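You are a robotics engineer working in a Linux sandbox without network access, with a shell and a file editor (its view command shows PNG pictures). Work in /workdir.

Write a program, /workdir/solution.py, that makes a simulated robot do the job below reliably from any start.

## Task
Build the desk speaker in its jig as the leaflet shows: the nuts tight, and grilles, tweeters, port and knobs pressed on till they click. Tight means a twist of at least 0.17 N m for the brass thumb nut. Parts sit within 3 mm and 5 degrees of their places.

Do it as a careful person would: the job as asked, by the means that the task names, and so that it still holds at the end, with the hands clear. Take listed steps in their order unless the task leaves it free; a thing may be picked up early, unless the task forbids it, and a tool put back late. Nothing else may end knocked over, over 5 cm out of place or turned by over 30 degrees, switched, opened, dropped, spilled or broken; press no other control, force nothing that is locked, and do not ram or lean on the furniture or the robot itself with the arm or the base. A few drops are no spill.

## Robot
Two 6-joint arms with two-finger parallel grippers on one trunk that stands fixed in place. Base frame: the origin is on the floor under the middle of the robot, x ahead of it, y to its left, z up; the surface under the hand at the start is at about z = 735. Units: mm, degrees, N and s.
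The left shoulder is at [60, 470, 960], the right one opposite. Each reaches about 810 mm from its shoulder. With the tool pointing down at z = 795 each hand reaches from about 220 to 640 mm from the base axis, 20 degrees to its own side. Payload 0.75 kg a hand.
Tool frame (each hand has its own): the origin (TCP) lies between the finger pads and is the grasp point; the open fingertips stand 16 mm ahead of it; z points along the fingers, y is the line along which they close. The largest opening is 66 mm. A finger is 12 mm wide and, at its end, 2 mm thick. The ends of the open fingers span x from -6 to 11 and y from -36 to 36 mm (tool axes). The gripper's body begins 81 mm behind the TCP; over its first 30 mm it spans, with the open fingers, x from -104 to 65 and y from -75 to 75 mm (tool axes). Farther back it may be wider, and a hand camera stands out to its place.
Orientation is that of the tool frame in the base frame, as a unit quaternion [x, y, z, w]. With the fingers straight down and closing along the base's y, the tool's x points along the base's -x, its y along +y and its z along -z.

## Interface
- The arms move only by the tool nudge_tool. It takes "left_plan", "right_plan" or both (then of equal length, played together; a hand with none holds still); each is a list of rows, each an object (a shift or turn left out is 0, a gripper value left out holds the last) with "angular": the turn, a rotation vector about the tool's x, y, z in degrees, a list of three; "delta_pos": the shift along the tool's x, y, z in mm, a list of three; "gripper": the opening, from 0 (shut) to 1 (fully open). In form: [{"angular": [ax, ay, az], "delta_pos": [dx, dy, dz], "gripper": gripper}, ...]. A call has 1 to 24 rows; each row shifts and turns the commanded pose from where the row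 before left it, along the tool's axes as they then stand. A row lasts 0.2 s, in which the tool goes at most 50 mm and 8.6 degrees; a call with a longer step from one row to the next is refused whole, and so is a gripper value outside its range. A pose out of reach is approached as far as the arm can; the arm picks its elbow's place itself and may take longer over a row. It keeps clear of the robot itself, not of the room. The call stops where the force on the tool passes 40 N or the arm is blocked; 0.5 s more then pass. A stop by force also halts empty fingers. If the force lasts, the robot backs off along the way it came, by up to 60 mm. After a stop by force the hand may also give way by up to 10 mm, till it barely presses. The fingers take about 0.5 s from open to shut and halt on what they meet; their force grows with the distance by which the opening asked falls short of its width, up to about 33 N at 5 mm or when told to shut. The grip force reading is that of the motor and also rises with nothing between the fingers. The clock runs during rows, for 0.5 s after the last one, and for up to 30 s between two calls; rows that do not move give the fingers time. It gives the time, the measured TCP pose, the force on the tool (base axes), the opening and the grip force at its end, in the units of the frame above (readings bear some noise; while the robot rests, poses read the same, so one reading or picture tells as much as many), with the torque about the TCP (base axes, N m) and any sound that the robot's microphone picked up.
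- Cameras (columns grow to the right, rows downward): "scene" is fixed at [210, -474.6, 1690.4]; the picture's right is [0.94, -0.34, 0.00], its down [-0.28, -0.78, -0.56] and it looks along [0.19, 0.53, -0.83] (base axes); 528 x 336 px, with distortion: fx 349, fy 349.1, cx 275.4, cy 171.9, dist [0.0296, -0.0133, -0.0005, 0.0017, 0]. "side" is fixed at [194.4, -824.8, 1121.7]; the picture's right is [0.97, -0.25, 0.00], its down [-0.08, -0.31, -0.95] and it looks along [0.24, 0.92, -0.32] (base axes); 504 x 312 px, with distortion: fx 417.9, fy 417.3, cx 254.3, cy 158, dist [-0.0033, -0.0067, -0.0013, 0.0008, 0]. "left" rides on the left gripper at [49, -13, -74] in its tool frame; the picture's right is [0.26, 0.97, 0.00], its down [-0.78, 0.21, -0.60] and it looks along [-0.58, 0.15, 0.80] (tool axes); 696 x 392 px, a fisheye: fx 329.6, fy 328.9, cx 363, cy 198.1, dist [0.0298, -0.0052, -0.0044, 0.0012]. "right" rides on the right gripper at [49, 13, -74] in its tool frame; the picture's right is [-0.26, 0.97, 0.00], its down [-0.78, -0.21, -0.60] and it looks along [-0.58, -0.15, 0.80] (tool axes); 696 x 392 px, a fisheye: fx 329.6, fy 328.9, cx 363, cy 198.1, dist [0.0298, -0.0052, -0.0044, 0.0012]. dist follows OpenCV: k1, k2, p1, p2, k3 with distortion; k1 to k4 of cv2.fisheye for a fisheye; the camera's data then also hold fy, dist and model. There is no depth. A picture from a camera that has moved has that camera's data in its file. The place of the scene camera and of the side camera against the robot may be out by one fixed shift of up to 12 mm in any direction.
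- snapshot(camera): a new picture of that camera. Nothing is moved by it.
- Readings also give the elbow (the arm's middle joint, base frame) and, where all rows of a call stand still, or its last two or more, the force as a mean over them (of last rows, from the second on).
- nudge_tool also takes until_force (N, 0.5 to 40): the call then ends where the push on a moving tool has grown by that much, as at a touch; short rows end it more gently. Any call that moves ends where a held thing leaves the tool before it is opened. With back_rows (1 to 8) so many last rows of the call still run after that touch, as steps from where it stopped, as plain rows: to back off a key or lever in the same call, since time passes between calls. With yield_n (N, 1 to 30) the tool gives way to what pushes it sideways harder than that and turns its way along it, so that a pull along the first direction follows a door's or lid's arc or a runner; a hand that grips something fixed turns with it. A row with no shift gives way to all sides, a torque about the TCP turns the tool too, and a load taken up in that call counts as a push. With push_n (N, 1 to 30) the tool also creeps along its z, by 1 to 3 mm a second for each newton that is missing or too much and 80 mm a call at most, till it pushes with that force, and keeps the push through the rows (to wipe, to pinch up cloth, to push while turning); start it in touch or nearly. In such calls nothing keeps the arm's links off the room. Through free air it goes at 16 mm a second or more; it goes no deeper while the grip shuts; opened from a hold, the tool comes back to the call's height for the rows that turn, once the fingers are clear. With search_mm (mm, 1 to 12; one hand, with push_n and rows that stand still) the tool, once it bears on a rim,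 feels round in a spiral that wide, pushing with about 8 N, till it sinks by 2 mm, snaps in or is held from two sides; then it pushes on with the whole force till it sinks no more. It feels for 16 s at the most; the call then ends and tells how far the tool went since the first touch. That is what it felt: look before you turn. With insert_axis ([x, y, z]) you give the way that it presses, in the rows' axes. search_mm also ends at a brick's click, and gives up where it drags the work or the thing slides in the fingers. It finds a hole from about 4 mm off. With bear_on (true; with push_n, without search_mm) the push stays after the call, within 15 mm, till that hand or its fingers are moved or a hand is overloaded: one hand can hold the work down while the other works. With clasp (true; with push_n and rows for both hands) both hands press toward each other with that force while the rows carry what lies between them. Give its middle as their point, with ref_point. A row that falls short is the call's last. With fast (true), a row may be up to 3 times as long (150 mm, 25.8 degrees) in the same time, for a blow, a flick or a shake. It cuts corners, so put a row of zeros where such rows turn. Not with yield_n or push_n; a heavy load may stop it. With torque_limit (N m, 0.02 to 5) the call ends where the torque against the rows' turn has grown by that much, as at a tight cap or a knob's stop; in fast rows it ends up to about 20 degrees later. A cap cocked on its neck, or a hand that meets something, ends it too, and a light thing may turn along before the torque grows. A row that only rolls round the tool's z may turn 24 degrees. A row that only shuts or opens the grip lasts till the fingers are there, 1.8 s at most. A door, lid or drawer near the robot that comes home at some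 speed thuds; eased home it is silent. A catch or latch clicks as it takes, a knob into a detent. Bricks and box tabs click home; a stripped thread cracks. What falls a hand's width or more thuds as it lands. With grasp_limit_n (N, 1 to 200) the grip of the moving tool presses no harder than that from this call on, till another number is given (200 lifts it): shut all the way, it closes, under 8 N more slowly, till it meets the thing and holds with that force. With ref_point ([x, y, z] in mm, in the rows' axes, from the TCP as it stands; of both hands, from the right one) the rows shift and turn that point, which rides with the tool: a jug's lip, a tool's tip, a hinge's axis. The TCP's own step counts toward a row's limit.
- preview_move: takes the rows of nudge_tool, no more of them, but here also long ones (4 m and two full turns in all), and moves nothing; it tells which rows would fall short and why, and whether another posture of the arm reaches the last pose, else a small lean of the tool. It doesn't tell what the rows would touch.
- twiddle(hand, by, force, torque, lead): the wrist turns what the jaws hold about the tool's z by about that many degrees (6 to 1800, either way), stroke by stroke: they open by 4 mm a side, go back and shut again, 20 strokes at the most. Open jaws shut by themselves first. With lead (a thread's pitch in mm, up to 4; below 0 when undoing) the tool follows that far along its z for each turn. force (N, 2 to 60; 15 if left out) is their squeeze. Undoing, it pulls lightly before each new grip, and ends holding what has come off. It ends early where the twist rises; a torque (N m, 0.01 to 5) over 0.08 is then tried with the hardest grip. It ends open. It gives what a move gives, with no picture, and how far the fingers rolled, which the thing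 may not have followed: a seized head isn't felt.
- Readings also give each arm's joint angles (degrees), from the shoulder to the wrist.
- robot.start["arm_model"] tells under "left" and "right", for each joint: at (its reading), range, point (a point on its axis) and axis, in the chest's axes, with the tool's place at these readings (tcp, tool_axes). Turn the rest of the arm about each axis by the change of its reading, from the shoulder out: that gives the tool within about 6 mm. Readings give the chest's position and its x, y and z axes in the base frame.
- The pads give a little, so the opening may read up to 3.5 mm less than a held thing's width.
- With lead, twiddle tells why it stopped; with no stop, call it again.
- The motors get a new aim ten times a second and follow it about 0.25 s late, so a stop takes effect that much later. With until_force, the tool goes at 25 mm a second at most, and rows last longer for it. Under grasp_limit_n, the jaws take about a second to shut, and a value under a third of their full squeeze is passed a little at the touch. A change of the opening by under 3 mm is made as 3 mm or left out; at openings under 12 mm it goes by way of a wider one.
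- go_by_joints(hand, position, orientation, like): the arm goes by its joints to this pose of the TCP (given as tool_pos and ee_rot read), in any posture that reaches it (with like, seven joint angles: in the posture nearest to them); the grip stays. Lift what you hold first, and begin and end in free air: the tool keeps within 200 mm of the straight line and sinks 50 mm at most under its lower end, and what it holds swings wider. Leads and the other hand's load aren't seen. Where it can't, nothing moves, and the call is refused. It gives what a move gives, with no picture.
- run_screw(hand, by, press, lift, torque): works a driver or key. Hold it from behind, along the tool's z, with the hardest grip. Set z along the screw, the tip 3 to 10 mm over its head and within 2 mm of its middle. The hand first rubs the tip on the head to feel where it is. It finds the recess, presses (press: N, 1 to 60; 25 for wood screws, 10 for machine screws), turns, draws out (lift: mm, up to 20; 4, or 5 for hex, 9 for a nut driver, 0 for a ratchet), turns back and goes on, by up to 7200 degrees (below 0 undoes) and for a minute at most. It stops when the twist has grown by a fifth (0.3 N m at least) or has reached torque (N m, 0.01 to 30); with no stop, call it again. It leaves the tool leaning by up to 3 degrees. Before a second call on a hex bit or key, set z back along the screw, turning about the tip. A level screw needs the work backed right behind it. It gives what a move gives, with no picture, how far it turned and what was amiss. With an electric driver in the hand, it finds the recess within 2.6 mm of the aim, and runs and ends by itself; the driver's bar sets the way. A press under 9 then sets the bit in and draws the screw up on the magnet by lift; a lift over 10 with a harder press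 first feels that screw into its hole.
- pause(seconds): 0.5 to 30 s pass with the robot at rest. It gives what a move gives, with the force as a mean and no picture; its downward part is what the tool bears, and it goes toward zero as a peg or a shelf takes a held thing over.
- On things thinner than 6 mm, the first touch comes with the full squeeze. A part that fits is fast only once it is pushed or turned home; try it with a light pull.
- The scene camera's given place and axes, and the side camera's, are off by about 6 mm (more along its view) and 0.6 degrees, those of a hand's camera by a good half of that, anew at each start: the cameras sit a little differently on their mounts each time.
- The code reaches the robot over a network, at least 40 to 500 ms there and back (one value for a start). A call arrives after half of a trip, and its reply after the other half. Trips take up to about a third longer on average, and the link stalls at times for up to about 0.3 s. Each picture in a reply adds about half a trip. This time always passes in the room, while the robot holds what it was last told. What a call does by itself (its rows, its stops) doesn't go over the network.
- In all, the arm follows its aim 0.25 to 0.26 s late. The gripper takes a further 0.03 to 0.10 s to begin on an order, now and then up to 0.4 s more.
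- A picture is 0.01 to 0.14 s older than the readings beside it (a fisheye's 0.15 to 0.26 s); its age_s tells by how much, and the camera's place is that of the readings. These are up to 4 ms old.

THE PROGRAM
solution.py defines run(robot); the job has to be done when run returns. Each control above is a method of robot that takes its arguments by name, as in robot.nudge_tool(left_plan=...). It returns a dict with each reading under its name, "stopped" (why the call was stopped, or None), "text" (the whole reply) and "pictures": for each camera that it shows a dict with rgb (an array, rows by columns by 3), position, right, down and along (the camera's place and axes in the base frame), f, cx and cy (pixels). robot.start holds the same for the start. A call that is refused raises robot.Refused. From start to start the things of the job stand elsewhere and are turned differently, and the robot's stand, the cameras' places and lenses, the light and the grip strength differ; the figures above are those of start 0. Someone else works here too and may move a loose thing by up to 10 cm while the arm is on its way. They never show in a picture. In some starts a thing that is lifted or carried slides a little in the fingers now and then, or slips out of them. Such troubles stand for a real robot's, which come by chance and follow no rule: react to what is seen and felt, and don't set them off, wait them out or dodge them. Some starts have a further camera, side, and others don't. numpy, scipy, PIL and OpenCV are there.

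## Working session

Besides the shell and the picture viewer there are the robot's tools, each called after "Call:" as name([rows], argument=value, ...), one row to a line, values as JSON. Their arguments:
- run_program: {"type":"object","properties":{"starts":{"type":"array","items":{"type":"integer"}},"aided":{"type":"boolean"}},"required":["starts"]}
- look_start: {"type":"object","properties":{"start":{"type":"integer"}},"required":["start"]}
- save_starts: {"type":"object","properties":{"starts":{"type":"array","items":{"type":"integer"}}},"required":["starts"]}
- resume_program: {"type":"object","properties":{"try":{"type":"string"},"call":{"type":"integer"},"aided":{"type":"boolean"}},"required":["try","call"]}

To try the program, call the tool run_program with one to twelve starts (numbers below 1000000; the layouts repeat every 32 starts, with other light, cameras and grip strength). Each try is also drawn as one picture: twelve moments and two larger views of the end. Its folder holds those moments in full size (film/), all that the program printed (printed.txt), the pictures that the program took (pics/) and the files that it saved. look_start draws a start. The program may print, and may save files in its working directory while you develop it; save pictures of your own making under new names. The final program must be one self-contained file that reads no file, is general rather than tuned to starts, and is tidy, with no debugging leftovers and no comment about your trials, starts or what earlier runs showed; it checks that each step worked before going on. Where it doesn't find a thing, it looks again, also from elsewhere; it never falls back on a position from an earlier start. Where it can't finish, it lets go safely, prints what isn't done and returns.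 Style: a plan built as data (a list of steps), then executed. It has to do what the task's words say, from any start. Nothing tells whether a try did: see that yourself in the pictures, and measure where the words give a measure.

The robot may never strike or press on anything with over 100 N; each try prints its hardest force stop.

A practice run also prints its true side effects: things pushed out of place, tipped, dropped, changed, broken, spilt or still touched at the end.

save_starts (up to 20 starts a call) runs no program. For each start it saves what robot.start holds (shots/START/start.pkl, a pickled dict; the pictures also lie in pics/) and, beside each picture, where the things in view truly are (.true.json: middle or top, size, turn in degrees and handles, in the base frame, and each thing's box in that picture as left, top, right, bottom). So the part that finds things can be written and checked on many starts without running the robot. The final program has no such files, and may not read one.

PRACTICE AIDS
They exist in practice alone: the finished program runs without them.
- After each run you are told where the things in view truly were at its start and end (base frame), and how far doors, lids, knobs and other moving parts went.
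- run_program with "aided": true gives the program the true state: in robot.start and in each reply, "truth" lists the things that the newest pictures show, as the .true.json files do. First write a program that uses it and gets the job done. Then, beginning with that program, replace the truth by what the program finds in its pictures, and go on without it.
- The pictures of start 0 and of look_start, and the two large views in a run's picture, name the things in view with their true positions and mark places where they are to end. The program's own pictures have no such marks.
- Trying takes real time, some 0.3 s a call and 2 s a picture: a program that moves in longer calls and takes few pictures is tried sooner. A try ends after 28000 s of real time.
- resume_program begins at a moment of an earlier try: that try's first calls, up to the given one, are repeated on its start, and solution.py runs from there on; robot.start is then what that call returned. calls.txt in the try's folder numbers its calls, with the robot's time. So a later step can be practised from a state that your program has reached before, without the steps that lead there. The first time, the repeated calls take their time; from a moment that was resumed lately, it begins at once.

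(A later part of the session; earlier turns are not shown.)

```bash
cd /workdir/src; cat e_kin* f_find* g_arms*
```

```text
# ---------------------------------------------------------------------------------------------
# The arms' geometry, and what the cameras teach about where the hands truly are
# ---------------------------------------------------------------------------------------------

SIDES = ("left", "right")
SHOULDER = {"left": np.array([60.0, 470.0, 960.0]), "right": np.array([60.0, -470.0, 960.0])}
UPPER_ARM, FOREARM, HAND = np.array([59.55, 0.0, 300.0]), 300.0, 199.7
LONGEST_STRETCH, STRAIGHTEST_ELBOW = 603.5, 26.0
JOINT_SIGNS = {"left": np.array([-1, 1, 1, -1, 1, -1]), "right": np.ones(6)}
FINGERS_DOWN = np.diag([-1.0, 1.0, -1.0])


def pointing(yaw=0.0, pitch=0.0):
    """Fingers down, pitched away from the camera's side."""
    return rot_z(yaw) @ rot_y(-pitch) @ FINGERS_DOWN


def chain(side, q):
    """A point on each joint's axis, the axes, and the tool's pose."""
    waist = rot_z(q[0])
    upper = waist @ rot_y(q[1])
    fore = upper @ rot_y(q[2])
    rolled = fore @ rot_z(q[3])
    bent = rolled @ rot_y(q[4])
    elbow = SHOULDER[side] + upper @ UPPER_ARM
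    wrist = elbow + FOREARM * fore[:, 2]
    points = np.array([SHOULDER[side], SHOULDER[side], elbow, wrist, wrist, wrist])
    axes = np.array([UP, waist[:, 1], waist[:, 1], fore[:, 2], rolled[:, 1], bent[:, 2]])
    return points, axes, pose(wrist + HAND * bent[:, 2], bent @ rot_z(q[5]))


def wrist_of(T):
    return T[:3, 3] - HAND * T[:3, 2]


def stretch(side, T):
    return float(np.linalg.norm(wrist_of(T) - SHOULDER[side]))


def joints_of(side, T, longest=605.7):
    """The six joint angles that give the pose, or come nearest to it."""
    w = wrist_of(T) - SHOULDER[side]
    upper, crook = np.linalg.norm(UPPER_ARM), np.arctan2(UPPER_ARM[0], UPPER_ARM[2])
    cosine = (min(w @ w, longest ** 2) - upper ** 2 - FOREARM ** 2) / (2 * upper * FOREARM)
    bend = np.arccos(np.clip(cosine, -1, 1))
    lift = np.arctan2(np.hypot(w[0], w[1]), w[2]) - np.arctan2(FOREARM * np.sin(bend), upper + FOREARM * cosine)
    arm = np.degrees([np.arctan2(w[1], w[0]), lift - crook, bend + crook])
    M = (rot_z(arm[0]) @ rot_y(arm[1] + arm[2])).T @ T[:3, :3]
    hand = np.arctan2(M[1, 2], M[0, 2]), np.arccos(np.clip(M[2, 2], -1, 1)), np.arctan2(M[2, 1], -M[2, 0])
    return np.r_[arm, np.degrees(hand)]


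def jacobian(side, q, point):
    """How a point of the hand shifts (mm) and turns (degrees) for a degree of each joint."""
    points, axes, _ = chain(side, q)
    return np.vstack([np.radians(np.cross(axes, point - points)).T, axes.T])


def blended_joints(side, angles, T):
    """The joint angles that best agree with their own coarse readings and with the tool's read pose."""
    q = np.array(angles, float)[[0, 1, 3, 4, 5, 6]] * JOINT_SIGNS[side]
    tool = chain(side, q)[2]
    weights = 1 / np.array([0.06, 0.06, 0.06, 0.06, 0.06, 0.06])
    J = jacobian(side, q, tool[:3, 3]) * weights[:, None]
    return q + np.linalg.solve(J.T @ J + np.eye(6) / 0.035 ** 2, J.T @ (twist_between(tool, T, tool[:3, 3]) * weights))


def weight_torques(side, q):
    """The torque (N m) of the arm's own weight about each joint."""
    points, axes, tool = chain(side, q)
    centres = np.array([(points[1] + 2 * points[2]) / 3, (points[2] + points[3]) / 2, apply(tool, (-15, 0, -115))])
    masses = np.array([0.8, 0.75, 0.9]) * (np.array([1, 2, 5]) >= np.arange(6)[:, None])
    arms = masses @ centres - masses.sum(1)[:, None] * points
    return 0.00981 * (arms[:, 0] * axes[:, 1] - arms[:, 1] * axes[:, 0])


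def picture_pose(picture):
    axes = np.array([picture["right"], picture["down"], picture["along"]], float).T
    return pose(picture["position"], Rotation.from_matrix(axes).as_matrix())


class Calibration:
    """A Kalman filter over each arm's joint offsets, its sag, its camera's turn, and the cabinet's place."""

    ARM_GUESS = [0, 0, 0, 0, 0, 0, 0, 0, -0.3, 0, -0.15, 0]
    ARM_DOUBT = [2.0, 1.5, 2.0, 2.0, 2.0, 2.0, 0.12, 0.2, 0.5, 0.3, 0.3, 0.3]
    MISFIT = np.diag(np.square([0.7, 0.7, 0.7, 0.15, 0.15, 0.15]))
    USUAL_TORQUES = np.array([7.5, 3.5, 0.15])

    def __init__(self):
        self.x = np.r_[self.ARM_GUESS * 2, 0.0, 0.0, 0.0]
        self.P = np.diag(np.square(self.ARM_DOUBT * 2 + [30.0, 30.0, 5.0]))
        self.mount = {}

    def _own(self, side, x=None):
        return (self.x if x is None else x)[12 * SIDES.index(side):][:12]

    def _errors(self, side, q, x=None):
        own = self._own(side, x)
        errors = own[:6].copy()
        errors[[1, 2, 4]] += own[6:9] * (weight_torques(side, q)[[1, 2, 4]] - self.USUAL_TORQUES)
        return errors

    def tool(self, side, q, x=None):
        """The true pose of the tool when the joints read q."""
        return chain(side, q + self._errors(side, q, x))[2]

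    def camera(self, side, q, x=None):
        return self.tool(side, q, x) @ turned(self.mount[side], rot(self._own(side, x)[9:]), TIP)

    def joints(self, side, T):
        """What the joints read when the tool is truly at T."""
        true = joints_of(side, T, LONGEST_STRETCH)
        return true - self._errors(side, true - self._errors(side, true))

    def longest(self, side):
        """How far the wrist truly is from the shoulder at the straightest that the elbow goes."""
        return stretch(side, chain(side, np.array([0, 0, STRAIGHTEST_ELBOW + self._own(side)[2], 0, 0, 0]))[2])

    def cabinet(self, x=None):
        x = self.x if x is None else x
        return upright(x[24], x[25], CABINET_FOOT, x[26])

    def _sighting(self, side, q, x, seen):
        camera = self.camera(side, q, x)
        return twist_between(self.cabinet(x), camera @ seen, camera[:3, 3])

    def _slopes(self, side, q, x, seen):
        now = self._sighting(side, q, x, seen)
        H = np.zeros((6, 27))
        for i in [*range(12 * SIDES.index(side), 12 * SIDES.index(side) + 12), 24, 25, 26]:
            H[:, i] = (self._sighting(side, q, x + 0.01 * np.eye(27)[i], seen) - now) * 100
        return now, H

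    def doubt(self, side, q):
        """The covariance of where the cabinet shows, as a twist about the camera."""
        H = self._slopes(side, q, self.x, inv(self.camera(side, q)) @ self.cabinet())[1]
        return H @ self.P @ H.T + self.MISFIT

    def learn(self, side, q, seen, information):
        """Takes in a sighting: the cabinet's pose in the camera's axes."""
        noise = np.linalg.inv(information + 1e-3 * np.eye(6)) + self.MISFIT
        x = self.x
        for _ in range(3):
            miss, H = self._slopes(side, q, x, seen)
            gain = self.P @ H.T @ np.linalg.inv(H @ self.P @ H.T + noise)
            x = self.x + gain @ (H @ (x - self.x) - miss)
        self.x, self.P = x, self.P - gain @ H @ self.P


def find_mount(pictures, given):
    """The camera's true pose in tool axes, from where the open fingers stay dark in its pictures."""
    view = View(dict(pictures[0], rgb=np.max([picture["rgb"] for picture in pictures], 0)), given)
    fingers, best = FingerOutline(FULL_OPENING), Fit(pose())
    for start in sorted(product(range(-12, 13, 3), repeat=3), key=np.linalg.norm)[:400]:
        fit = view.fit(fingers, pose(start), [3.5, 3.5, 3.5, 0.25, 0.25, 0.25], view.eye, (), (12, 8, 5, 3, 2), pose())
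        best = max(best, fit, key=lambda fit: fit.share)
        if best.share > 0.97:
            break
    trace("mount", best.share, twist_between(given, inv(best.T) @ given, TIP))
    return inv(best.T) @ given

# ---------------------------------------------------------------------------------------------
# Finding parts in a picture
# ---------------------------------------------------------------------------------------------

class Plan:
    """A picture redrawn from above for one height, with the direction of its edges."""

    def __init__(self, view, z, region, step):
        (x0, x1), (y0, y1) = region
        self.origin, self.step = np.array([x0, y0]), step
        columns, rows = int((x1 - x0) / step / 8) + 1, int((y1 - y0) / step / 8) + 1
        x, y = np.meshgrid(x0 + step * (8 * np.arange(columns) + 3.5), y0 + step * (8 * np.arange(rows) + 3.5))
        pixels = view.project(np.dstack([x, y, z + 0 * x])).astype(np.float32)
        pixels = cv2.resize(pixels, (8 * columns, 8 * rows), interpolation=cv2.INTER_LINEAR)
        self.image = cv2.GaussianBlur(cv2.remap(view.image, pixels, None, cv2.INTER_LINEAR), (0, 0), 0.7)
        self.shown = cv2.erode(cv2.remap(view.free, pixels, None, cv2.INTER_NEAREST), np.ones((3, 3)))
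        dx, dy = (cv2.Sobel(self.image, cv2.CV_32F, a, 1 - a) / 8 for a in (1, 0))
        xx, xy, yy = (dx * dx).sum(2), (dx * dy).sum(2), (dy * dy).sum(2)
        faint = np.square(0.018 * (np.linalg.norm(self.image, axis=2) + 60))
        self.field = [part * self.shown / (xx + yy + faint) for part in (xx - yy, 2 * xy)]

    def outline_scores(self, size, yaw):
        """How well an outline of this size and turn matches the edges about each place."""
        if len(size) == 1:
            normal = np.linspace(0, 2 * np.pi, 90, False)
            points = size[0] / 2 * np.c_[np.cos(normal), np.sin(normal)]
        else:
            a, b = (np.arange(-length / 2 + 1, length / 2, 1.0) for length in size)
            points = np.vstack([np.c_[a, 0 * a + s * size[1] / 2] for s in SIGNS]
                               + [np.c_[0 * b + s * size[0] / 2, b] for s in SIGNS]) @ rot_z(yaw)[:2, :2].T
            normal = np.radians(yaw + np.r_[np.full(2 * len(a), 90), np.zeros(2 * len(b))])
        cells = np.rint(points / self.step).astype(int)
        half = np.abs(cells).max()
        total = 0
        for field, weights in zip(self.field, (np.cos(2 * normal), np.sin(2 * normal))):
            kernel = np.zeros((2 * half + 1, 2 * half + 1), np.float32)
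            np.add.at(kernel, (cells[:, 1] + half, cells[:, 0] + half), weights / len(points))
            total = total + cv2.filter2D(field, -1, kernel, borderType=cv2.BORDER_CONSTANT)
        return total


def colour_gap(seen, expected):
    """How unlike two colours are: hue counts for much, brightness for little."""
    a, b = np.log(seen + 25), np.log(expected + 25)
    light = (a - b).mean(-1)
    hue = np.linalg.norm(a - b - light[..., None], axis=-1)
    vivid = np.linalg.norm(b - b.mean(-1, keepdims=True), axis=-1)
    return np.hypot(hue / (0.22 + 0.55 * vivid), light / 0.9)


def white_balance(view):
    """The gains that make the table look grey."""
    colours = view.image[::4, ::4][view.free[::4, ::4] > 0]
    dull = colours[(np.ptp(colours, axis=1) < 0.16 * colours.max(1)) & (colours.mean(1) > 70)]
    return np.array(GREY) / np.median(dull, 0) if len(dull) > 200 else np.ones(3)


def likeness(view, shape, T, others=()):
    """The share of the shape's pixels in sight that have its colours, and the share in sight."""
    ends = np.array([shape.low, shape.high])
    corners = view.project(apply(T, [(x, y, z) for x in ends[:, 0] for y in ends[:, 1] for z in ends[:, 2]]))
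    pixels = np.dstack(np.meshgrid(*np.linspace(corners.min(0), corners.max(0), 28).T)).reshape(-1, 2)
    rays = view.rays(pixels)
    whole = np.isfinite(shape.cast(apply(inv(T), view.eye), rays @ T[:3, :3])[0])
    _, colours, which = cast_scene([(shape, T), *others], view.eye, rays)
    shown = (which == 0) & view.shows(pixels)
    if shown.sum() < 5:
        return 0.0, 0.0
    gaps = colour_gap(view.sample(pixels[shown]) * view.gains, colours[shown])
    return float(np.mean(1 / (1 + gaps ** 4))), shown.sum() / whole.sum()


def candidates(view, kind, region, foot=TABLE, yaws=None, most=6, free=lambda T: True):
    """Places where the picture shows the outline and the colour of a kind of part."""
    step = 3.0 if kind.radius > 100 else 1.5
    plan = Plan(view, foot + kind.level, region, step)
    inner = max(3, int(0.6 * min(kind.size) / step))
    fitting = colour_gap(cv2.blur(plan.image, (inner, inner)) * view.gains, kind.colour) < 1.6
    if not (fitting & (plan.shown > 0)).any():
        return []
    if yaws is None:
        yaws = [0] if kind.round else np.arange(0, 180, max(3, 300 / kind.radius))
    scores = np.array([plan.outline_scores(kind.size, yaw) for yaw in yaws])
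    best = scores.max(0) * fitting
    apart = 2 * int(max(8, min(kind.size) / 3) / step) + 1
    peaks = np.argwhere((best == cv2.dilate(best, np.ones((apart, apart)))) & (best > 0.2))
    found = [(best[v, u], upright(*(plan.origin + step * np.array([u, v])), foot, yaws[scores[:, v, u].argmax()]))
             for v, u in peaks[np.argsort(-best[tuple(peaks.T)])[:8 * most]]]
    return [(score, T) for score, T in found if free(T)][:most]

# ---------------------------------------------------------------------------------------------
# Moving the soft arms
# ---------------------------------------------------------------------------------------------

JOINT_STIFFNESS = np.array([0.75, 4.6, 4.0, 0.18, 0.7, 0.18])  # N m a degree
TRAVEL, GENTLE, CREEP = 32.0, 12.0, 3.5  # millimetres a row
TURN_SPEED = 6.5  # degrees a row
MOST_ROLL, LEAST_BEND, MOST_SPIN = 125.0, 22.0, 165.0  # of the wrist's three joints
MOST_ROWS = 24
NO_FORCE = np.zeros(3)


class Trouble(Exception):
    """Something did not go as planned."""


class Lost(Trouble):
    """A part is not where it was thought to be."""


def joint_lag(side, q, heading):
    """How far each joint's command has to lead it while it moves in its heading."""
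    weight = weight_torques(side, q)
    sag = np.array([0, -0.14, 0, 0, 0, 0]) - weight * (0, 0.126, 0.125, 0.3, 0.2, 0)
    return sag + heading * np.array([0.15, 0.18 + 0.083 * weight[1], 0.36, 0.15, 0.17, 0.14])


def lead_for(side, q, force, point):
    """How far each joint's command has to lead it for a point of the hand to press with that force."""
    J = jacobian(side, q, apply(chain(side, q)[2], point))
    return np.degrees(J[:3].T @ force) / 1000 / JOINT_STIFFNESS


def yaw_and_tilt(T):
    R = T[:3, :3] @ FINGERS_DOWN
    return yaw_of(R), rotvec(rot_z(-yaw_of(R)) @ R)


def within_reach(side, T, longest):
    """The pose, drawn level toward the shoulder till the arm reaches it."""
    w = wrist_of(T) - SHOULDER[side]
    excess = np.hypot(w[0], w[1]) - np.sqrt(max(longest ** 2 - w[2] ** 2, 1))
    return shifted(T, -max(excess, 0) * unit(w * (1, 1, 0)))


def strain(side, path):
    """By how many degrees a path takes the wrist nearer to its limits than it is at the ends."""
    roll, bend, spin = np.array([joints_of(side, path(s))[3:] for s in np.linspace(0, 1, 17)]).T
    excess = np.array([np.abs(roll) - MOST_ROLL, LEAST_BEND - bend, np.abs(np.unwrap(spin, period=360)) - MOST_SPIN])
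    return np.maximum(excess.max(1) - np.maximum(excess[:, [0, -1]].max(1), 0), 0).sum() + 360 * (excess[2, -1] > 20)


def straight(side, A, B, longest):
    """The path from A to B. The hand turns the way round that its wrist allows, if need be pointing down meanwhile."""
    (yaw_a, tilt_a), (yaw_b, tilt_b) = yaw_and_tilt(A), yaw_and_tilt(B)

    def path(turn, righting):
        def at(s):
            tilt = (tilt_a + s * (tilt_b - tilt_a)) * (1 - righting * np.sin(np.pi * s))
            R = rot_z(yaw_a + s * turn) @ rot(tilt) @ FINGERS_DOWN
            return within_reach(side, pose(A[:3, 3] + s * (B[:3, 3] - A[:3, 3]), R), longest)
        return at

    short = wrap(yaw_b - yaw_a)
    paths = [path(turn, righting) for turn in (short, short - np.copysign(360, short)) for righting in (0, 0.5, 1)]
    return paths[0] if strain(side, paths[0]) < 1 else min(paths, key=lambda at: round(strain(side, at)))


def paced(path, speed, turn_speed=TURN_SPEED):
    """Poses along a path, one for each row, in runs that start and end softly."""
    marks = np.linspace(0, 1, 21)
    poses = [path(s) for s in marks]
    steps = [twist_between(A, B, A[:3, 3]) for A, B in zip(poses, poses[1:])]
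    effort = np.cumsum([0] + [max(np.linalg.norm(step[:3]) / speed, np.linalg.norm(step[3:]) / turn_speed, 1e-6)
                              for step in steps])
    runs = int(np.ceil(effort[-1] / 18))
    count = int(np.ceil(effort[-1] / runs + 1.6))
    ramp = np.minimum(np.arange(count), np.arange(count)[::-1]) + 1
    share = np.cumsum(np.minimum(ramp / 3, 1))
    return [[path(s) for s in np.interp((run + share / share[-1]) / runs * effort[-1], effort, marks)]
            for run in range(runs)]


class Motion:
    """The rows of one hand's move. Each joint's command leads it by its friction, its sag and the force to be borne."""

    def __init__(self, arms, side, fast=False):
        self.arms, self.side, self.fast, self.rows = arms, side, fast, []
        self.aim, self.reached, self.heading = arms.aim[side], arms.joints(side), np.zeros(6)

    def to(self, T, force=NO_FORCE, point=TIP):
        """Takes the tool to a true pose, where a point of the hand presses with a force."""
        side, (weight, middle) = self.side, self.arms.load[self.side]
        q = self.arms.calibration.joints(side, T)
        push = lead_for(side, q, force, point)
        moving = np.abs(q - self.reached) > 0.025
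        self.heading = np.where(moving, np.sign(q - self.reached), np.where(np.abs(push) > 0.4, np.sign(push), self.heading))
        self.reached = np.where(moving, q, self.reached)
        goal = chain(side, q + joint_lag(side, q, self.heading) + lead_for(side, q, weight * UP, middle) + push)[2]
        step = twist_between(self.aim, goal, self.aim[:3, 3])
        count = int(max(np.linalg.norm(step[:3]) / 49, np.linalg.norm(step[3:]) / 8.5) / (3 if self.fast else 1)) + 1
        for left in range(count, 0, -1):
            step = inv(self.aim) @ goal
            shift, turn = np.round(step[:3, 3] / left, 1), np.round(rotvec(step[:3, :3]) / left, 2)
            self.rows.append({"delta_pos": shift.tolist(), "angular": turn.tolist()})
            self.aim = self.aim @ pose(shift, rot(turn))
        return self

    def through(self, poses, force=NO_FORCE, point=TIP):
        for T in poses:
            self.to(T, force, point)
        return self

    def grip(self, opening, wait=True):
        """Sets the opening, in a row of its own or along with the first one."""
        if wait:
            self.rows.append({})
        self.rows[-1 if wait else 0]["gripper"] = float(np.clip(opening / FULL_OPENING, 0, 1))
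        return self

    def rest(self, count):
        self.rows += [{} for _ in range(count)]
        return self


class Arms:
    """Keeps the arms' readings and commands, and takes the hands to true poses."""

    def __init__(self, robot):
        self.robot, self.reply = robot, robot.start
        self.calibration = Calibration()
        self.given = {side: inv(self.reading(side)) @ picture_pose(robot.start["pictures"][side]) for side in SIDES}
        self.aim = {side: self.reading(side) for side in SIDES}
        self.anchored = dict.fromkeys(SIDES, False)
        self.load = dict.fromkeys(SIDES, (0.0, TIP))
        self.gripped = dict.fromkeys(SIDES)
        self.snaps = 0

    def reading(self, side):
        return pose(self.reply[side + "_tool_pos"], Rotation.from_quat(self.reply[side + "_ee_rot"]).as_matrix())

    def joints(self, side):
        return blended_joints(side, self.reply[side + "_joint angles"], self.reading(side))

    def tool(self, side):
        return self.calibration.tool(side, self.joints(side))

    def width(self, side):
        return float(self.reply[side + "_width"])

    def twist(self, side):
        """The clockwise torque about the upright that the last joint is bearing."""
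        along = self.reading(side)[:3, 2]
        return float(np.dot(self.reply[side + "_torque"], along) / along[2])

    def call(self, control, **arguments):
        try:
            self.reply = getattr(self.robot, control)(**arguments)
        except self.robot.Refused as refusal:
            raise Trouble(f"{control} was refused: {refusal}") from refusal
        self.snaps += "snap" in self.reply["text"] or "click" in self.reply["text"]

    def anchor(self, side):
        """Puts the command at a known pose after a stop has moved it. The hand has to be in free air."""
        if self.anchored[side] and self.joints(side)[4] > 0:
            return
        q = joints_of(side, self.reading(side))
        T = chain(side, q + joint_lag(side, q, np.zeros(6)))[2]
        position, orientation = T[:3, 3].round(1), Rotation.from_matrix(T[:3, :3]).as_quat().round(3)
        with suppress(Trouble):
            self.call("go_by_joints", hand=side, position=position.tolist(), orientation=orientation.tolist(),
                      like=np.insert(q * JOINT_SIGNS[side], 2, 0).round(1).tolist())
            self.aim[side], self.anchored[side] = pose(position, Rotation.from_quat(orientation).as_matrix()), True

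    def play(self, *motions, **options):
        """Runs the hands' motions together. Tells whether all rows ran."""
        length = max(len(motion.rows) for motion in motions)
        if any(motion.fast for motion in motions):
            options["fast"] = True
        for motion in motions:
            self.aim[motion.side] = motion.rest(length - len(motion.rows)).aim
        for first in range(0, length, MOST_ROWS):
            self.call("nudge_tool", **options, **{
                motion.side + "_plan": motion.rows[first:first + MOST_ROWS] for motion in motions})
            stopped = self.reply["stopped"] or "out of reach" in self.reply["text"]
            for side in (motion.side for motion in motions):
                if stopped:
                    self.aim[side], self.anchored[side] = self.reading(side), False
                if self.gripped[side] and (self.width(side) < 0.6 * self.gripped[side]
                                           or "left the tool" in self.reply["text"]):
                    self.unload(side)
                    raise Lost("it slipped out of the fingers")
            if stopped:
                return False
        return True

    def unload(self, side):
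        self.load[side], self.gripped[side] = (0.0, TIP), None

    def path(self, side, A, B):
        return straight(side, A, B, self.calibration.longest(side))

    def follow(self, side, path, speed, opening=None, rest=0, force=NO_FORCE, point=TIP):
        runs = paced(path, speed)
        for run in runs:
            motion = Motion(self, side).through(run, force, point).rest(rest if run is runs[-1] else 0)
            if not self.play(motion if opening is None else motion.grip(opening, wait=False)):
                return False
        return True

    def go(self, side, T, speed=TRAVEL, **options):
        """Moves a hand straight to a true pose. Tells whether nothing stopped it."""
        return self.follow(side, self.path(side, self.tool(side), T), speed, **options)

    def go_both(self, goals, rest=0):
        self.play(*[Motion(self, side).through(sum(paced(self.path(side, self.tool(side), goal), TRAVEL), [])).rest(rest)
                    for side, goal in goals.items()])

    def rise(self, side, height, speed=GENTLE, **options):
        return self.go(side, lifted(self.tool(side), height), speed, **options)

    def press(self, side, forces, point):
        """Bears down at a point of the hand, harder by stages till something snaps. Tells whether it did."""
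        snaps, last = self.snaps, 2.0
        for force in forces:
            here, motion = self.tool(side), Motion(self, side)
            for share in np.linspace(last, force, int((force - last) / 2.5) + 2)[1:]:
                motion.to(here, -share * UP, point)
            ran, last = self.play(motion.rest(2)), force
            trace("press", force, twist_between(here, self.tool(side), apply(here, point)), self.reply[side + "_force"])
            if self.snaps > snaps or not ran:
                break
        if ran:
            here, motion = self.tool(side), Motion(self, side)
            for share in np.linspace(last, 0, int(last / 5) + 2)[1:]:
                motion.to(here, -share * UP, point)
            self.play(motion.rest(1))
        return self.snaps > snaps

    def snapshot(self, side):
        """A picture of a hand's camera. The hand has to be at rest."""
        try:
            return self.robot.snapshot(camera=side)["pictures"][side]
        except self.robot.Refused as refusal:
            raise Trouble(f"no picture: {refusal}") from refusal

    def look(self, side, picture=None):
        return HandView(self.calibration, side, picture or self.snapshot(side), self.given[side], self.width(side))


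class HandView(View):
    """A picture with the joint readings that it was taken at, and with the fingers masked."""

    def __init__(self, calibration, side, picture, given, width):
        self.side, self.q = side, joints_of(side, picture_pose(picture) @ inv(given))
        super().__init__(picture, calibration.camera(side, self.q))
        self.tool = calibration.tool(side, self.q)
        for corners in finger_pieces(width):
            self.hide(apply(self.tool, corners))
        self.gains = white_balance(self)

    def recalibrate(self, calibration):
        self.T, self.tool = calibration.camera(self.side, self.q), calibration.tool(self.side, self.q)
```

```bash
cd /workdir/src; cat h_bench* i_plan*
```

```text
# ---------------------------------------------------------------------------------------------
# The bench: what lies where
# ---------------------------------------------------------------------------------------------

CABINET_REGION = ((300, 700), (-250, 320))
KIT_REGION = ((-250, 170), (-545, 520))  # from the cabinet; another job's things lie beyond
STANDS_BEGIN, TRUNK_FRONT = 165.0, 185.0
# In the order in which they are looked for: how many the kit has, and the least quality of a sighting.
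KIT = {BAFFLE: (1, 0.42), GRILLE: (2, 0.42), TWEETER: (2, 0.45), NUT: (4, 0.5), KNOB: (2, 0.45), BATTERY: (1, 0.3),
       PORT: (1, 0.52), DRIVER: (2, 0.45), AMPLIFIER: (1, 0.3), FULL_RACK: (1, 0.35), PAD: (2, 0.45)}


class Part:
    def __init__(self, kind, T):
        self.kind, self.T, self.fitted = kind, T, False


def covers(shape, T, point, margin):
    """Whether a point lies within a margin of a shape's footprint."""
    local = apply(inv(T), point)[:2]
    if not len(shape.boxes):
        return np.linalg.norm(local) < shape.high[0] + margin
    return bool(np.all((local > shape.low[:2] - margin) & (local < shape.high[:2] + margin)))


def quality(view, kind, fit, others):
    like, in_sight = likeness(view, kind.shape, fit.T, others)
    return fit.share * like * min(1.0, in_sight / 0.6)


def sightings(view, kind, region, others, foot=None, taken=()):
    """The poses at which a picture shows a part of this kind, each with its quality."""
    def free(T):
        return not any(covers(shape, U, T[:3, 3], 0.6 * min(kind.size) / 2) for shape, U in taken)

    found = []
    for _, T in candidates(view, kind, region, kind.foot if foot is None else foot, free=free):
        leeway = [5, 5, 1.5, 0.3, 0.3, 0.01 if kind.round else 6]
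        fits = [view.fit(kind.shape, T @ upright(0, 0, 0, yaw), leeway, None, others, (4, 3, 2))
                for yaw in ((0, 180) if kind.period == 360 else (0,))]
        found.append(max(((quality(view, kind, fit, others), fit.T) for fit in fits), key=lambda pair: pair[0]))
    return found


def best_places(found, least, apart):
    """Joins the sightings of one thing. Those that several pictures agree on come first."""
    places = []
    for score, T in sorted(found, key=lambda pair: -pair[0]):
        twin = next((place for place in places if distance(place[1], T) < apart), None)
        if twin is not None:
            twin[0].append(score)
        elif score > least:
            places.append(([score], T))
    places.sort(key=lambda place: -place[0][0] - 0.3 * sum(place[0][1:2]))
    trace("places", [(np.round(scores[:3], 2).tolist(), T[:2, 3].round().tolist()) for scores, T in places])
    return [T for _, T in places]


class Bench:
    def __init__(self, calibration):
        self.calibration, self.parts, self.fixtures, self.host = calibration, [], [], CABINET.shape
        self.awkward = []  # the tool's poses at which the step in hand has failed

    @property
    def cabinet(self):
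        return self.calibration.cabinet()

    def loose(self, kind):
        return [part for part in self.parts if part.kind is kind and not part.fitted]

    def lacking(self):
        return [kind for kind, (count, _) in KIT.items()
                if len(self.loose(DIVIDER if kind is FULL_RACK else kind)) < count]

    def others(self, *without):
        """The parts as pairs of shape and pose."""
        return [(part.kind.shape, part.T) for part in self.parts if part not in without]

    def things(self, *without):
        return [(self.host, self.cabinet), *self.others(*without)]

    def mark_fitted(self, part, seat):
        """Once the baffle is on, it and what it covers count as the cabinet."""
        part.fitted, part.T = True, self.cabinet @ seat
        if part.kind is BAFFLE:
            self.host, self.parts = CLOSED_CABINET, [part for part in self.parts if not part.fitted]

    def region(self):
        return np.array(KIT_REGION) + self.cabinet[:2, 3:]

    def find_cabinet(self, views):
        fits = [(view.search(CABINET.shape, T, [12, 12, 12, 4, 4, 4], view.eye, 16), view) for view in views
                for _, T in candidates(view, CABINET, CABINET_REGION, yaws=np.arange(-30, 31, 3), most=3)]
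        fit, view = max(fits, key=lambda pair: pair[0].share * min(pair[0].count, 400), default=(Fit(None), None))
        trace("cabinet", fit.share, fit.count)
        if fit.share < 0.62 or fit.count < 200:
            return False
        self.calibration.x[24:] = *fit.T[:2, 3], yaw_of(fit.T)
        self.calibration.learn(view.side, view.q, inv(view.T) @ fit.T, fit.information)
        return True

    def calibrate(self, views):
        """Learns the arms' errors from where the empty cabinet shows in the pictures."""
        for view in sorted(views, key=lambda view: np.linalg.norm(view.eye - self.cabinet[:3, 3])):
            view.recalibrate(self.calibration)
            fit = view.search(CABINET.shape, self.cabinet, [12, 12, 12, 4, 4, 4], view.eye, 50)
            trace("calibrate", view.side, fit.share, fit.count, twist_between(self.cabinet, fit.T, view.eye))
            if fit.share > 0.55 and fit.count > 100:
                self.calibration.learn(view.side, view.q, inv(view.T) @ fit.T, fit.information)

    def find_parts(self, views):
        """Adds the parts that are still lacking, as far as the pictures show them."""
        for view in views:
            view.recalibrate(self.calibration)
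        for kind in self.lacking():
            least = KIT[kind][1]
            region, things = self.region(), self.things()
            if kind.foot > TABLE or kind is PAD:
                region[0, 1] -= 45
            found = [pair for view in views for pair in sightings(view, kind, region, things, taken=things + self.fixtures)]
            trace("kind", kind.name)
            for T in best_places(found, least, max(14, 0.4 * min(kind.size))):
                if kind in self.lacking() and not any(
                        covers(kind.shape, part.T, T[:3, 3], 12) for part in self.loose(kind)):
                    self.add(kind, upright(*T[:2, 3], kind.foot, yaw_of(T)))

    def find_stray(self, view, kind, near):
        """Gives the part that the picture shows about a place: on the table, on its stand, or in or on the cabinet."""
        things, region = self.things(), near[:2, None] + (-150, 150)
        found = [pair for foot in {TABLE, kind.foot}
                 for pair in sightings(view, kind, region, things, foot, things + self.fixtures * (foot == TABLE))]
        inner = CABINET_FOOT + (FACE if self.host is CLOSED_CABINET else FLOOR)
        found += [(score, T) for score, T in sightings(view, kind, region, things, inner, things[1:])
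                  if covers(self.host, self.cabinet, T[:3, 3], 0)]
        places = best_places(found, KIT.get(kind, KIT[FULL_RACK])[1], 14)
        if not places:
            return None
        self.parts.append(Part(kind, levelled(places[0])))
        return self.parts[-1]

    def add(self, kind, T):
        if kind is FULL_RACK:
            self.fixtures.append((RACK, T))
            self.parts += [Part(DIVIDER, T @ pose((0, y, 0))) for y in RACK_SLOTS]
        else:
            self.fixtures += [(REST, T)] if kind is BAFFLE else []
            self.parts.append(Part(kind, T))

    def relief(self, *without):
        return Relief(self.things(*without) + self.fixtures + [(JIG, self.cabinet)], self.cabinet[0, 3] + STANDS_BEGIN)


class Relief:
    """A map of the heights of the things on the bench, as they are and grown by some margins."""

    CORNER, CELLS = np.array([100, -800]), (750, 1600)
    MARGINS, PENALTIES = (0, 2, 5, 11), np.array([20.0, 3.0, 1.2, 0.5])

    def __init__(self, things, stands):
        self.stands = stands
        heights = np.full(self.CELLS[::-1], TABLE - 1, np.float32)
        tops = [(apply(T, size[5] * UP)[2], self._outline(kind, size, T))
                for shape, T in things for kind, size, _, _ in shape.solids]
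        for top, outline in sorted(tops, key=lambda pair: pair[0]):
            cv2.fillConvexPoly(heights, np.rint(16 * (outline - self.CORNER)).astype(np.int32), float(top), shift=4)
        self.heights = np.array([cv2.dilate(heights, cv2.getStructuringElement(cv2.MORPH_ELLIPSE, (2 * m + 1,) * 2))
                                 for m in self.MARGINS])

    @staticmethod
    def _outline(kind, size, T):
        if kind == "box":
            return apply(T, size[[[0, 1, 5], [3, 1, 5], [3, 4, 5], [0, 4, 5]]])[:, :2]
        angle = np.linspace(0, 2 * np.pi, 20, False)
        return apply(T, size[[0, 1, 5]] + size[3] * np.c_[np.cos(angle), np.sin(angle), 0 * angle])[:, :2]

    def depths(self, points):
        """How far the points lie below the surface at the most, for each margin."""
        cells = np.clip(np.rint(points[:, :2] - self.CORNER).astype(int), 0, np.array(self.CELLS) - 1)
        return (self.heights[:, cells[:, 1], cells[:, 0]] - points[:, 2]).max(1)

    def top_under(self, point):
        """The height of the highest thing within a hand's breadth of a point."""
        return float(self.depths(point * (1, 1, 0) + np.array([(x, y, 0) for x in (-40, 0, 40) for y in (-40, 0, 40)]))[-1])

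    def overreach(self, points):
        """How far the points reach into where the leaflet and the other stands may be."""
        high = points[points[:, 2] > TABLE + 30]
        return (high[:, 0] - self.stands - np.minimum(0.3 * (high[:, 2] - TABLE), 35)).max(initial=0)

    def penalty(self, points):
        """What it counts against a pose that its points come near things, the stands or the trunk."""
        near = 0.08 * max(0, TRUNK_FRONT - points[:, 0].min())
        return self.PENALTIES @ np.clip(self.depths(points) / 8, 0, 5) ** 0.5 + 0.15 * self.overreach(points) + near

# ---------------------------------------------------------------------------------------------
# Choosing how to hold a part, and by which way it gets to its place
# ---------------------------------------------------------------------------------------------

PICK_SLACK, RELEASE_SLACK = 11.0, 6.0
RELAY_COST = 5.0
LONGEST_STROKE = 240
BACKED_OFF = pose((15, 0, -70))


class Slant:
    """A turn of a part about its lowest corner, with a shift that keeps that corner off the walls till it is so deep.

    righting: row by row, the shares of the turn and of the shift, and a swing to the side in degrees."""

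    def __init__(self, corner, turn, shift, depth=0.0, righting=()):
        self.corner, self.turn, self.shift = (np.array(vector, float) for vector in (corner, turn, shift))
        self.depth, self.righting = depth, righting

    def pose(self, turn=1.0, shift=1.0, swing=0.0):
        return shifted(turned(pose(), rot_z(swing) @ rot(turn * self.turn), self.corner), shift * self.shift)


SQUARE = Slant((0, 0, 0), (0, 0, 0), (0, 0, 0))


class Step:
    """A part and its seat in the cabinet's axes.

    entry: how far over the seat it may first touch. finish: how it is fixed there.
    release: how it lies in the seat when it is let go. slant: how it is held to get one corner in first.
    hover: where it is held for the first look, from its first touch. stop: another seat to change grip in.
    slack: how far aside of the seat it may show at the end."""

    def __init__(self, kind, seat, entry=0.0, finish="set_down", release=SQUARE, slant=SQUARE, hover=(0, 0, 9),
                 stop=None, slack=4.5):
        self.kind, self.entry, self.finish, self.slant, self.slack = kind, entry, finish, slant, slack
        self.seat, self.hover = pose(seat) if np.ndim(seat) == 1 else seat, np.array(hover, float)
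        self.release = self.seat @ release.pose()
        self.stop = stop and Step(kind, stop, entry, finish, release, slant, hover)

    def approach(self, cabinet):
        return shifted(cabinet @ self.release @ self.slant.pose(), self.entry * UP + self.hover)


class Hold:
    """A hand on a part. G is the tool's pose in the part's axes; stroke is how far it can turn the part in its seat."""

    def __init__(self, side, grip, turn):
        self.side, self.grip, self.pitch, self.stroke = side, grip, turn[1], 0
        self.G = self.planned = grip.tool(*turn)
        self.cost = grip.cost + 0.05 * max(self.pitch, -2 * self.pitch)


class Leg:
    """One carry, to a step's seat. At each end the part counts as turned within its symmetry as the hold needs."""

    def __init__(self, cost, hold=None, step=None, first_turn=None, last_turn=None):
        self.cost, self.hold, self.step, self.first_turn, self.last_turn = cost, hold, step, first_turn, last_turn


def posture_cost(side, T, longest):
    """What it counts against a pose that the arm is near its limits there."""
    spare = longest - stretch(side, T)
    if spare < 2:
        return np.inf
    _, lift, elbow, roll, bend, spin = joints_of(side, T)
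    if lift > 67.5 or elbow > 165 or abs(roll) > 115 or not 24 < bend < 118 or abs(spin) > 158:
        return np.inf
    return max(0, 16 - spare) / 6 + max(0, lift - 63) / 4 + max(0, 50 - bend) / 12 + (spin / 110) ** 2


def shortlist(table):
    """The two cheapest holds for each arm and pitch, the cheapest first."""
    holds = []
    for hold in sorted(table, key=lambda hold: table[hold][0]):
        if sum((other.side, other.pitch) == (hold.side, hold.pitch) for other in holds) < 2:
            holds.append(hold)
    return holds


class Planner:
    """Its tables give, for each hold that works at a place, the cost and the part's best turn for it."""

    def __init__(self, bench, part):
        self.bench, self.part, self.kind, self.relief = bench, part, part.kind, bench.relief(part)
        self.longest = {side: bench.calibration.longest(side) for side in SIDES}
        self.turns = [upright(0, 0, 0, -yaw) for yaw in range(0, 360, self.kind.period)]
        self.points = {(side, slack): hand_points(side, min(FULL_OPENING, self.kind.grips[0].width + slack))
                       for side in SIDES for slack in (PICK_SLACK, RELEASE_SLACK)}

    def cost(self, hold, T, approach, slack, bound=np.inf):
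        side, grasp = hold.side, T @ hold.G
        cost = posture_cost(side, approach @ hold.G, self.longest[side]) + hold.cost
        if cost >= bound or any(np.isinf(posture_cost(side, U, self.longest[side])) for U in (grasp, grasp @ BACKED_OFF)):
            return np.inf
        for failed in self.bench.awkward:
            twist = twist_between(failed, grasp, failed[:3, 3])
            cost += 4 * np.exp(-np.sum(np.square(twist / (60, 60, 60, 20, 20, 20))))
        return cost + self.relief.penalty(apply(grasp, self.points[side, slack]))

    def table(self, holds, T, approach, slack):
        table = {}
        for hold in holds:
            for turn in self.turns:
                bound = table.get(hold, (np.inf,))[0]
                cost = self.cost(hold, T @ turn, approach @ turn, slack, bound)
                if cost < bound:
                    table[hold] = cost, turn
        return table

    def taking(self, holds, T):
        return self.table(holds, T, lifted(T, self.kind.height + 10), PICK_SLACK)

    def giving(self, holds, step):
        cabinet = self.bench.cabinet
        if step.finish == "screw_on":
            return self.turning(holds, cabinet @ step.release, step.approach(cabinet))
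        return self.table(holds, cabinet @ step.release, step.approach(cabinet), RELEASE_SLACK)

    def turning(self, holds, T, approach):
        """For a nut, the best turn is the one from which the hand can go on clockwise the farthest."""
        table = {}
        for hold in holds:
            costs = [self.cost(hold, T @ turn, approach @ turn, PICK_SLACK) for turn in self.turns] * 2
            spins = [joints_of(hold.side, T @ turn @ hold.G)[5] for turn in self.turns] * 2
            for first, turn in enumerate(self.turns):
                for last in range(first + 1, first + LONGEST_STROKE // self.kind.period + 1):
                    if abs(spins[last] - spins[last - 1]) > 60:
                        break
                    stroke = (last - first) * self.kind.period
                    cost = max(costs[first:last + 1]) + 500 / stroke
                    if cost < table.get(hold, (np.inf,))[0]:
                        table[hold], hold.stroke = (cost, turn), stroke
        return table

    def stops(self, step):
        """Where the part may be put down for a while: a free seat, or a free place on the table between the arms."""
        cabinet = self.bench.cabinet
        seats = [stop for stop in [step.stop]
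                 if stop and all(distance(part.T, cabinet @ stop.seat) > 20 for part in self.bench.parts)]
        if self.kind.foot > TABLE:
            return seats
        angle = np.linspace(0, 2 * np.pi, 24, False)
        disc = np.vstack([r * np.c_[np.cos(angle), np.sin(angle), 0 * angle]
                          for r in np.linspace(0, self.kind.radius, 5)])
        spots = [upright(cabinet[0, 3] - back, aside, TABLE) for aside in sorted(range(-200, 201, 20), key=abs)
                 for back in (190, 165, 140, 115)]
        chosen = []
        for T in spots:
            if all(distance(T, U) > 30 for U in chosen) and self.relief.depths(apply(T, disc))[-1] < 0:
                chosen.append(T)
        return seats + [Step(self.kind, inv(cabinet) @ T @ upright(0, 0, 0, yaw), hover=(0, 0, 14))
                        for T in chosen[:12] for yaw in range(0, self.kind.period, 30)]

    def first_leg(self, step):
        """The first carry of the best way to a step's seat, straight or by a stop where the grip is changed."""
        holds = [Hold(side, grip, turn) for side in SIDES for grip in self.kind.grips for turn in grip.turns]
        taking, giving = self.taking(holds, self.part.T), self.giving(holds, step)
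        best = min((Leg(taking[hold][0] + giving[hold][0], hold, step, taking[hold][1], giving[hold][1])
                    for hold in taking if hold in giving), key=lambda leg: leg.cost, default=Leg(np.inf))
        first, second = shortlist(taking), shortlist(giving)
        if first and second and best.cost > taking[first[0]][0] + giving[second[0]][0] + RELAY_COST:
            for stop in self.stops(step):
                again = self.taking(second, self.bench.cabinet @ stop.seat)
                onward = RELAY_COST + min((again[hold][0] + giving[hold][0] for hold in again), default=np.inf)
                for hold, (cost, turn) in self.giving(first, stop).items():
                    if taking[hold][0] + cost + onward < best.cost:
                        best = Leg(taking[hold][0] + cost + onward, hold, stop, taking[hold][1], turn)
        return best
```

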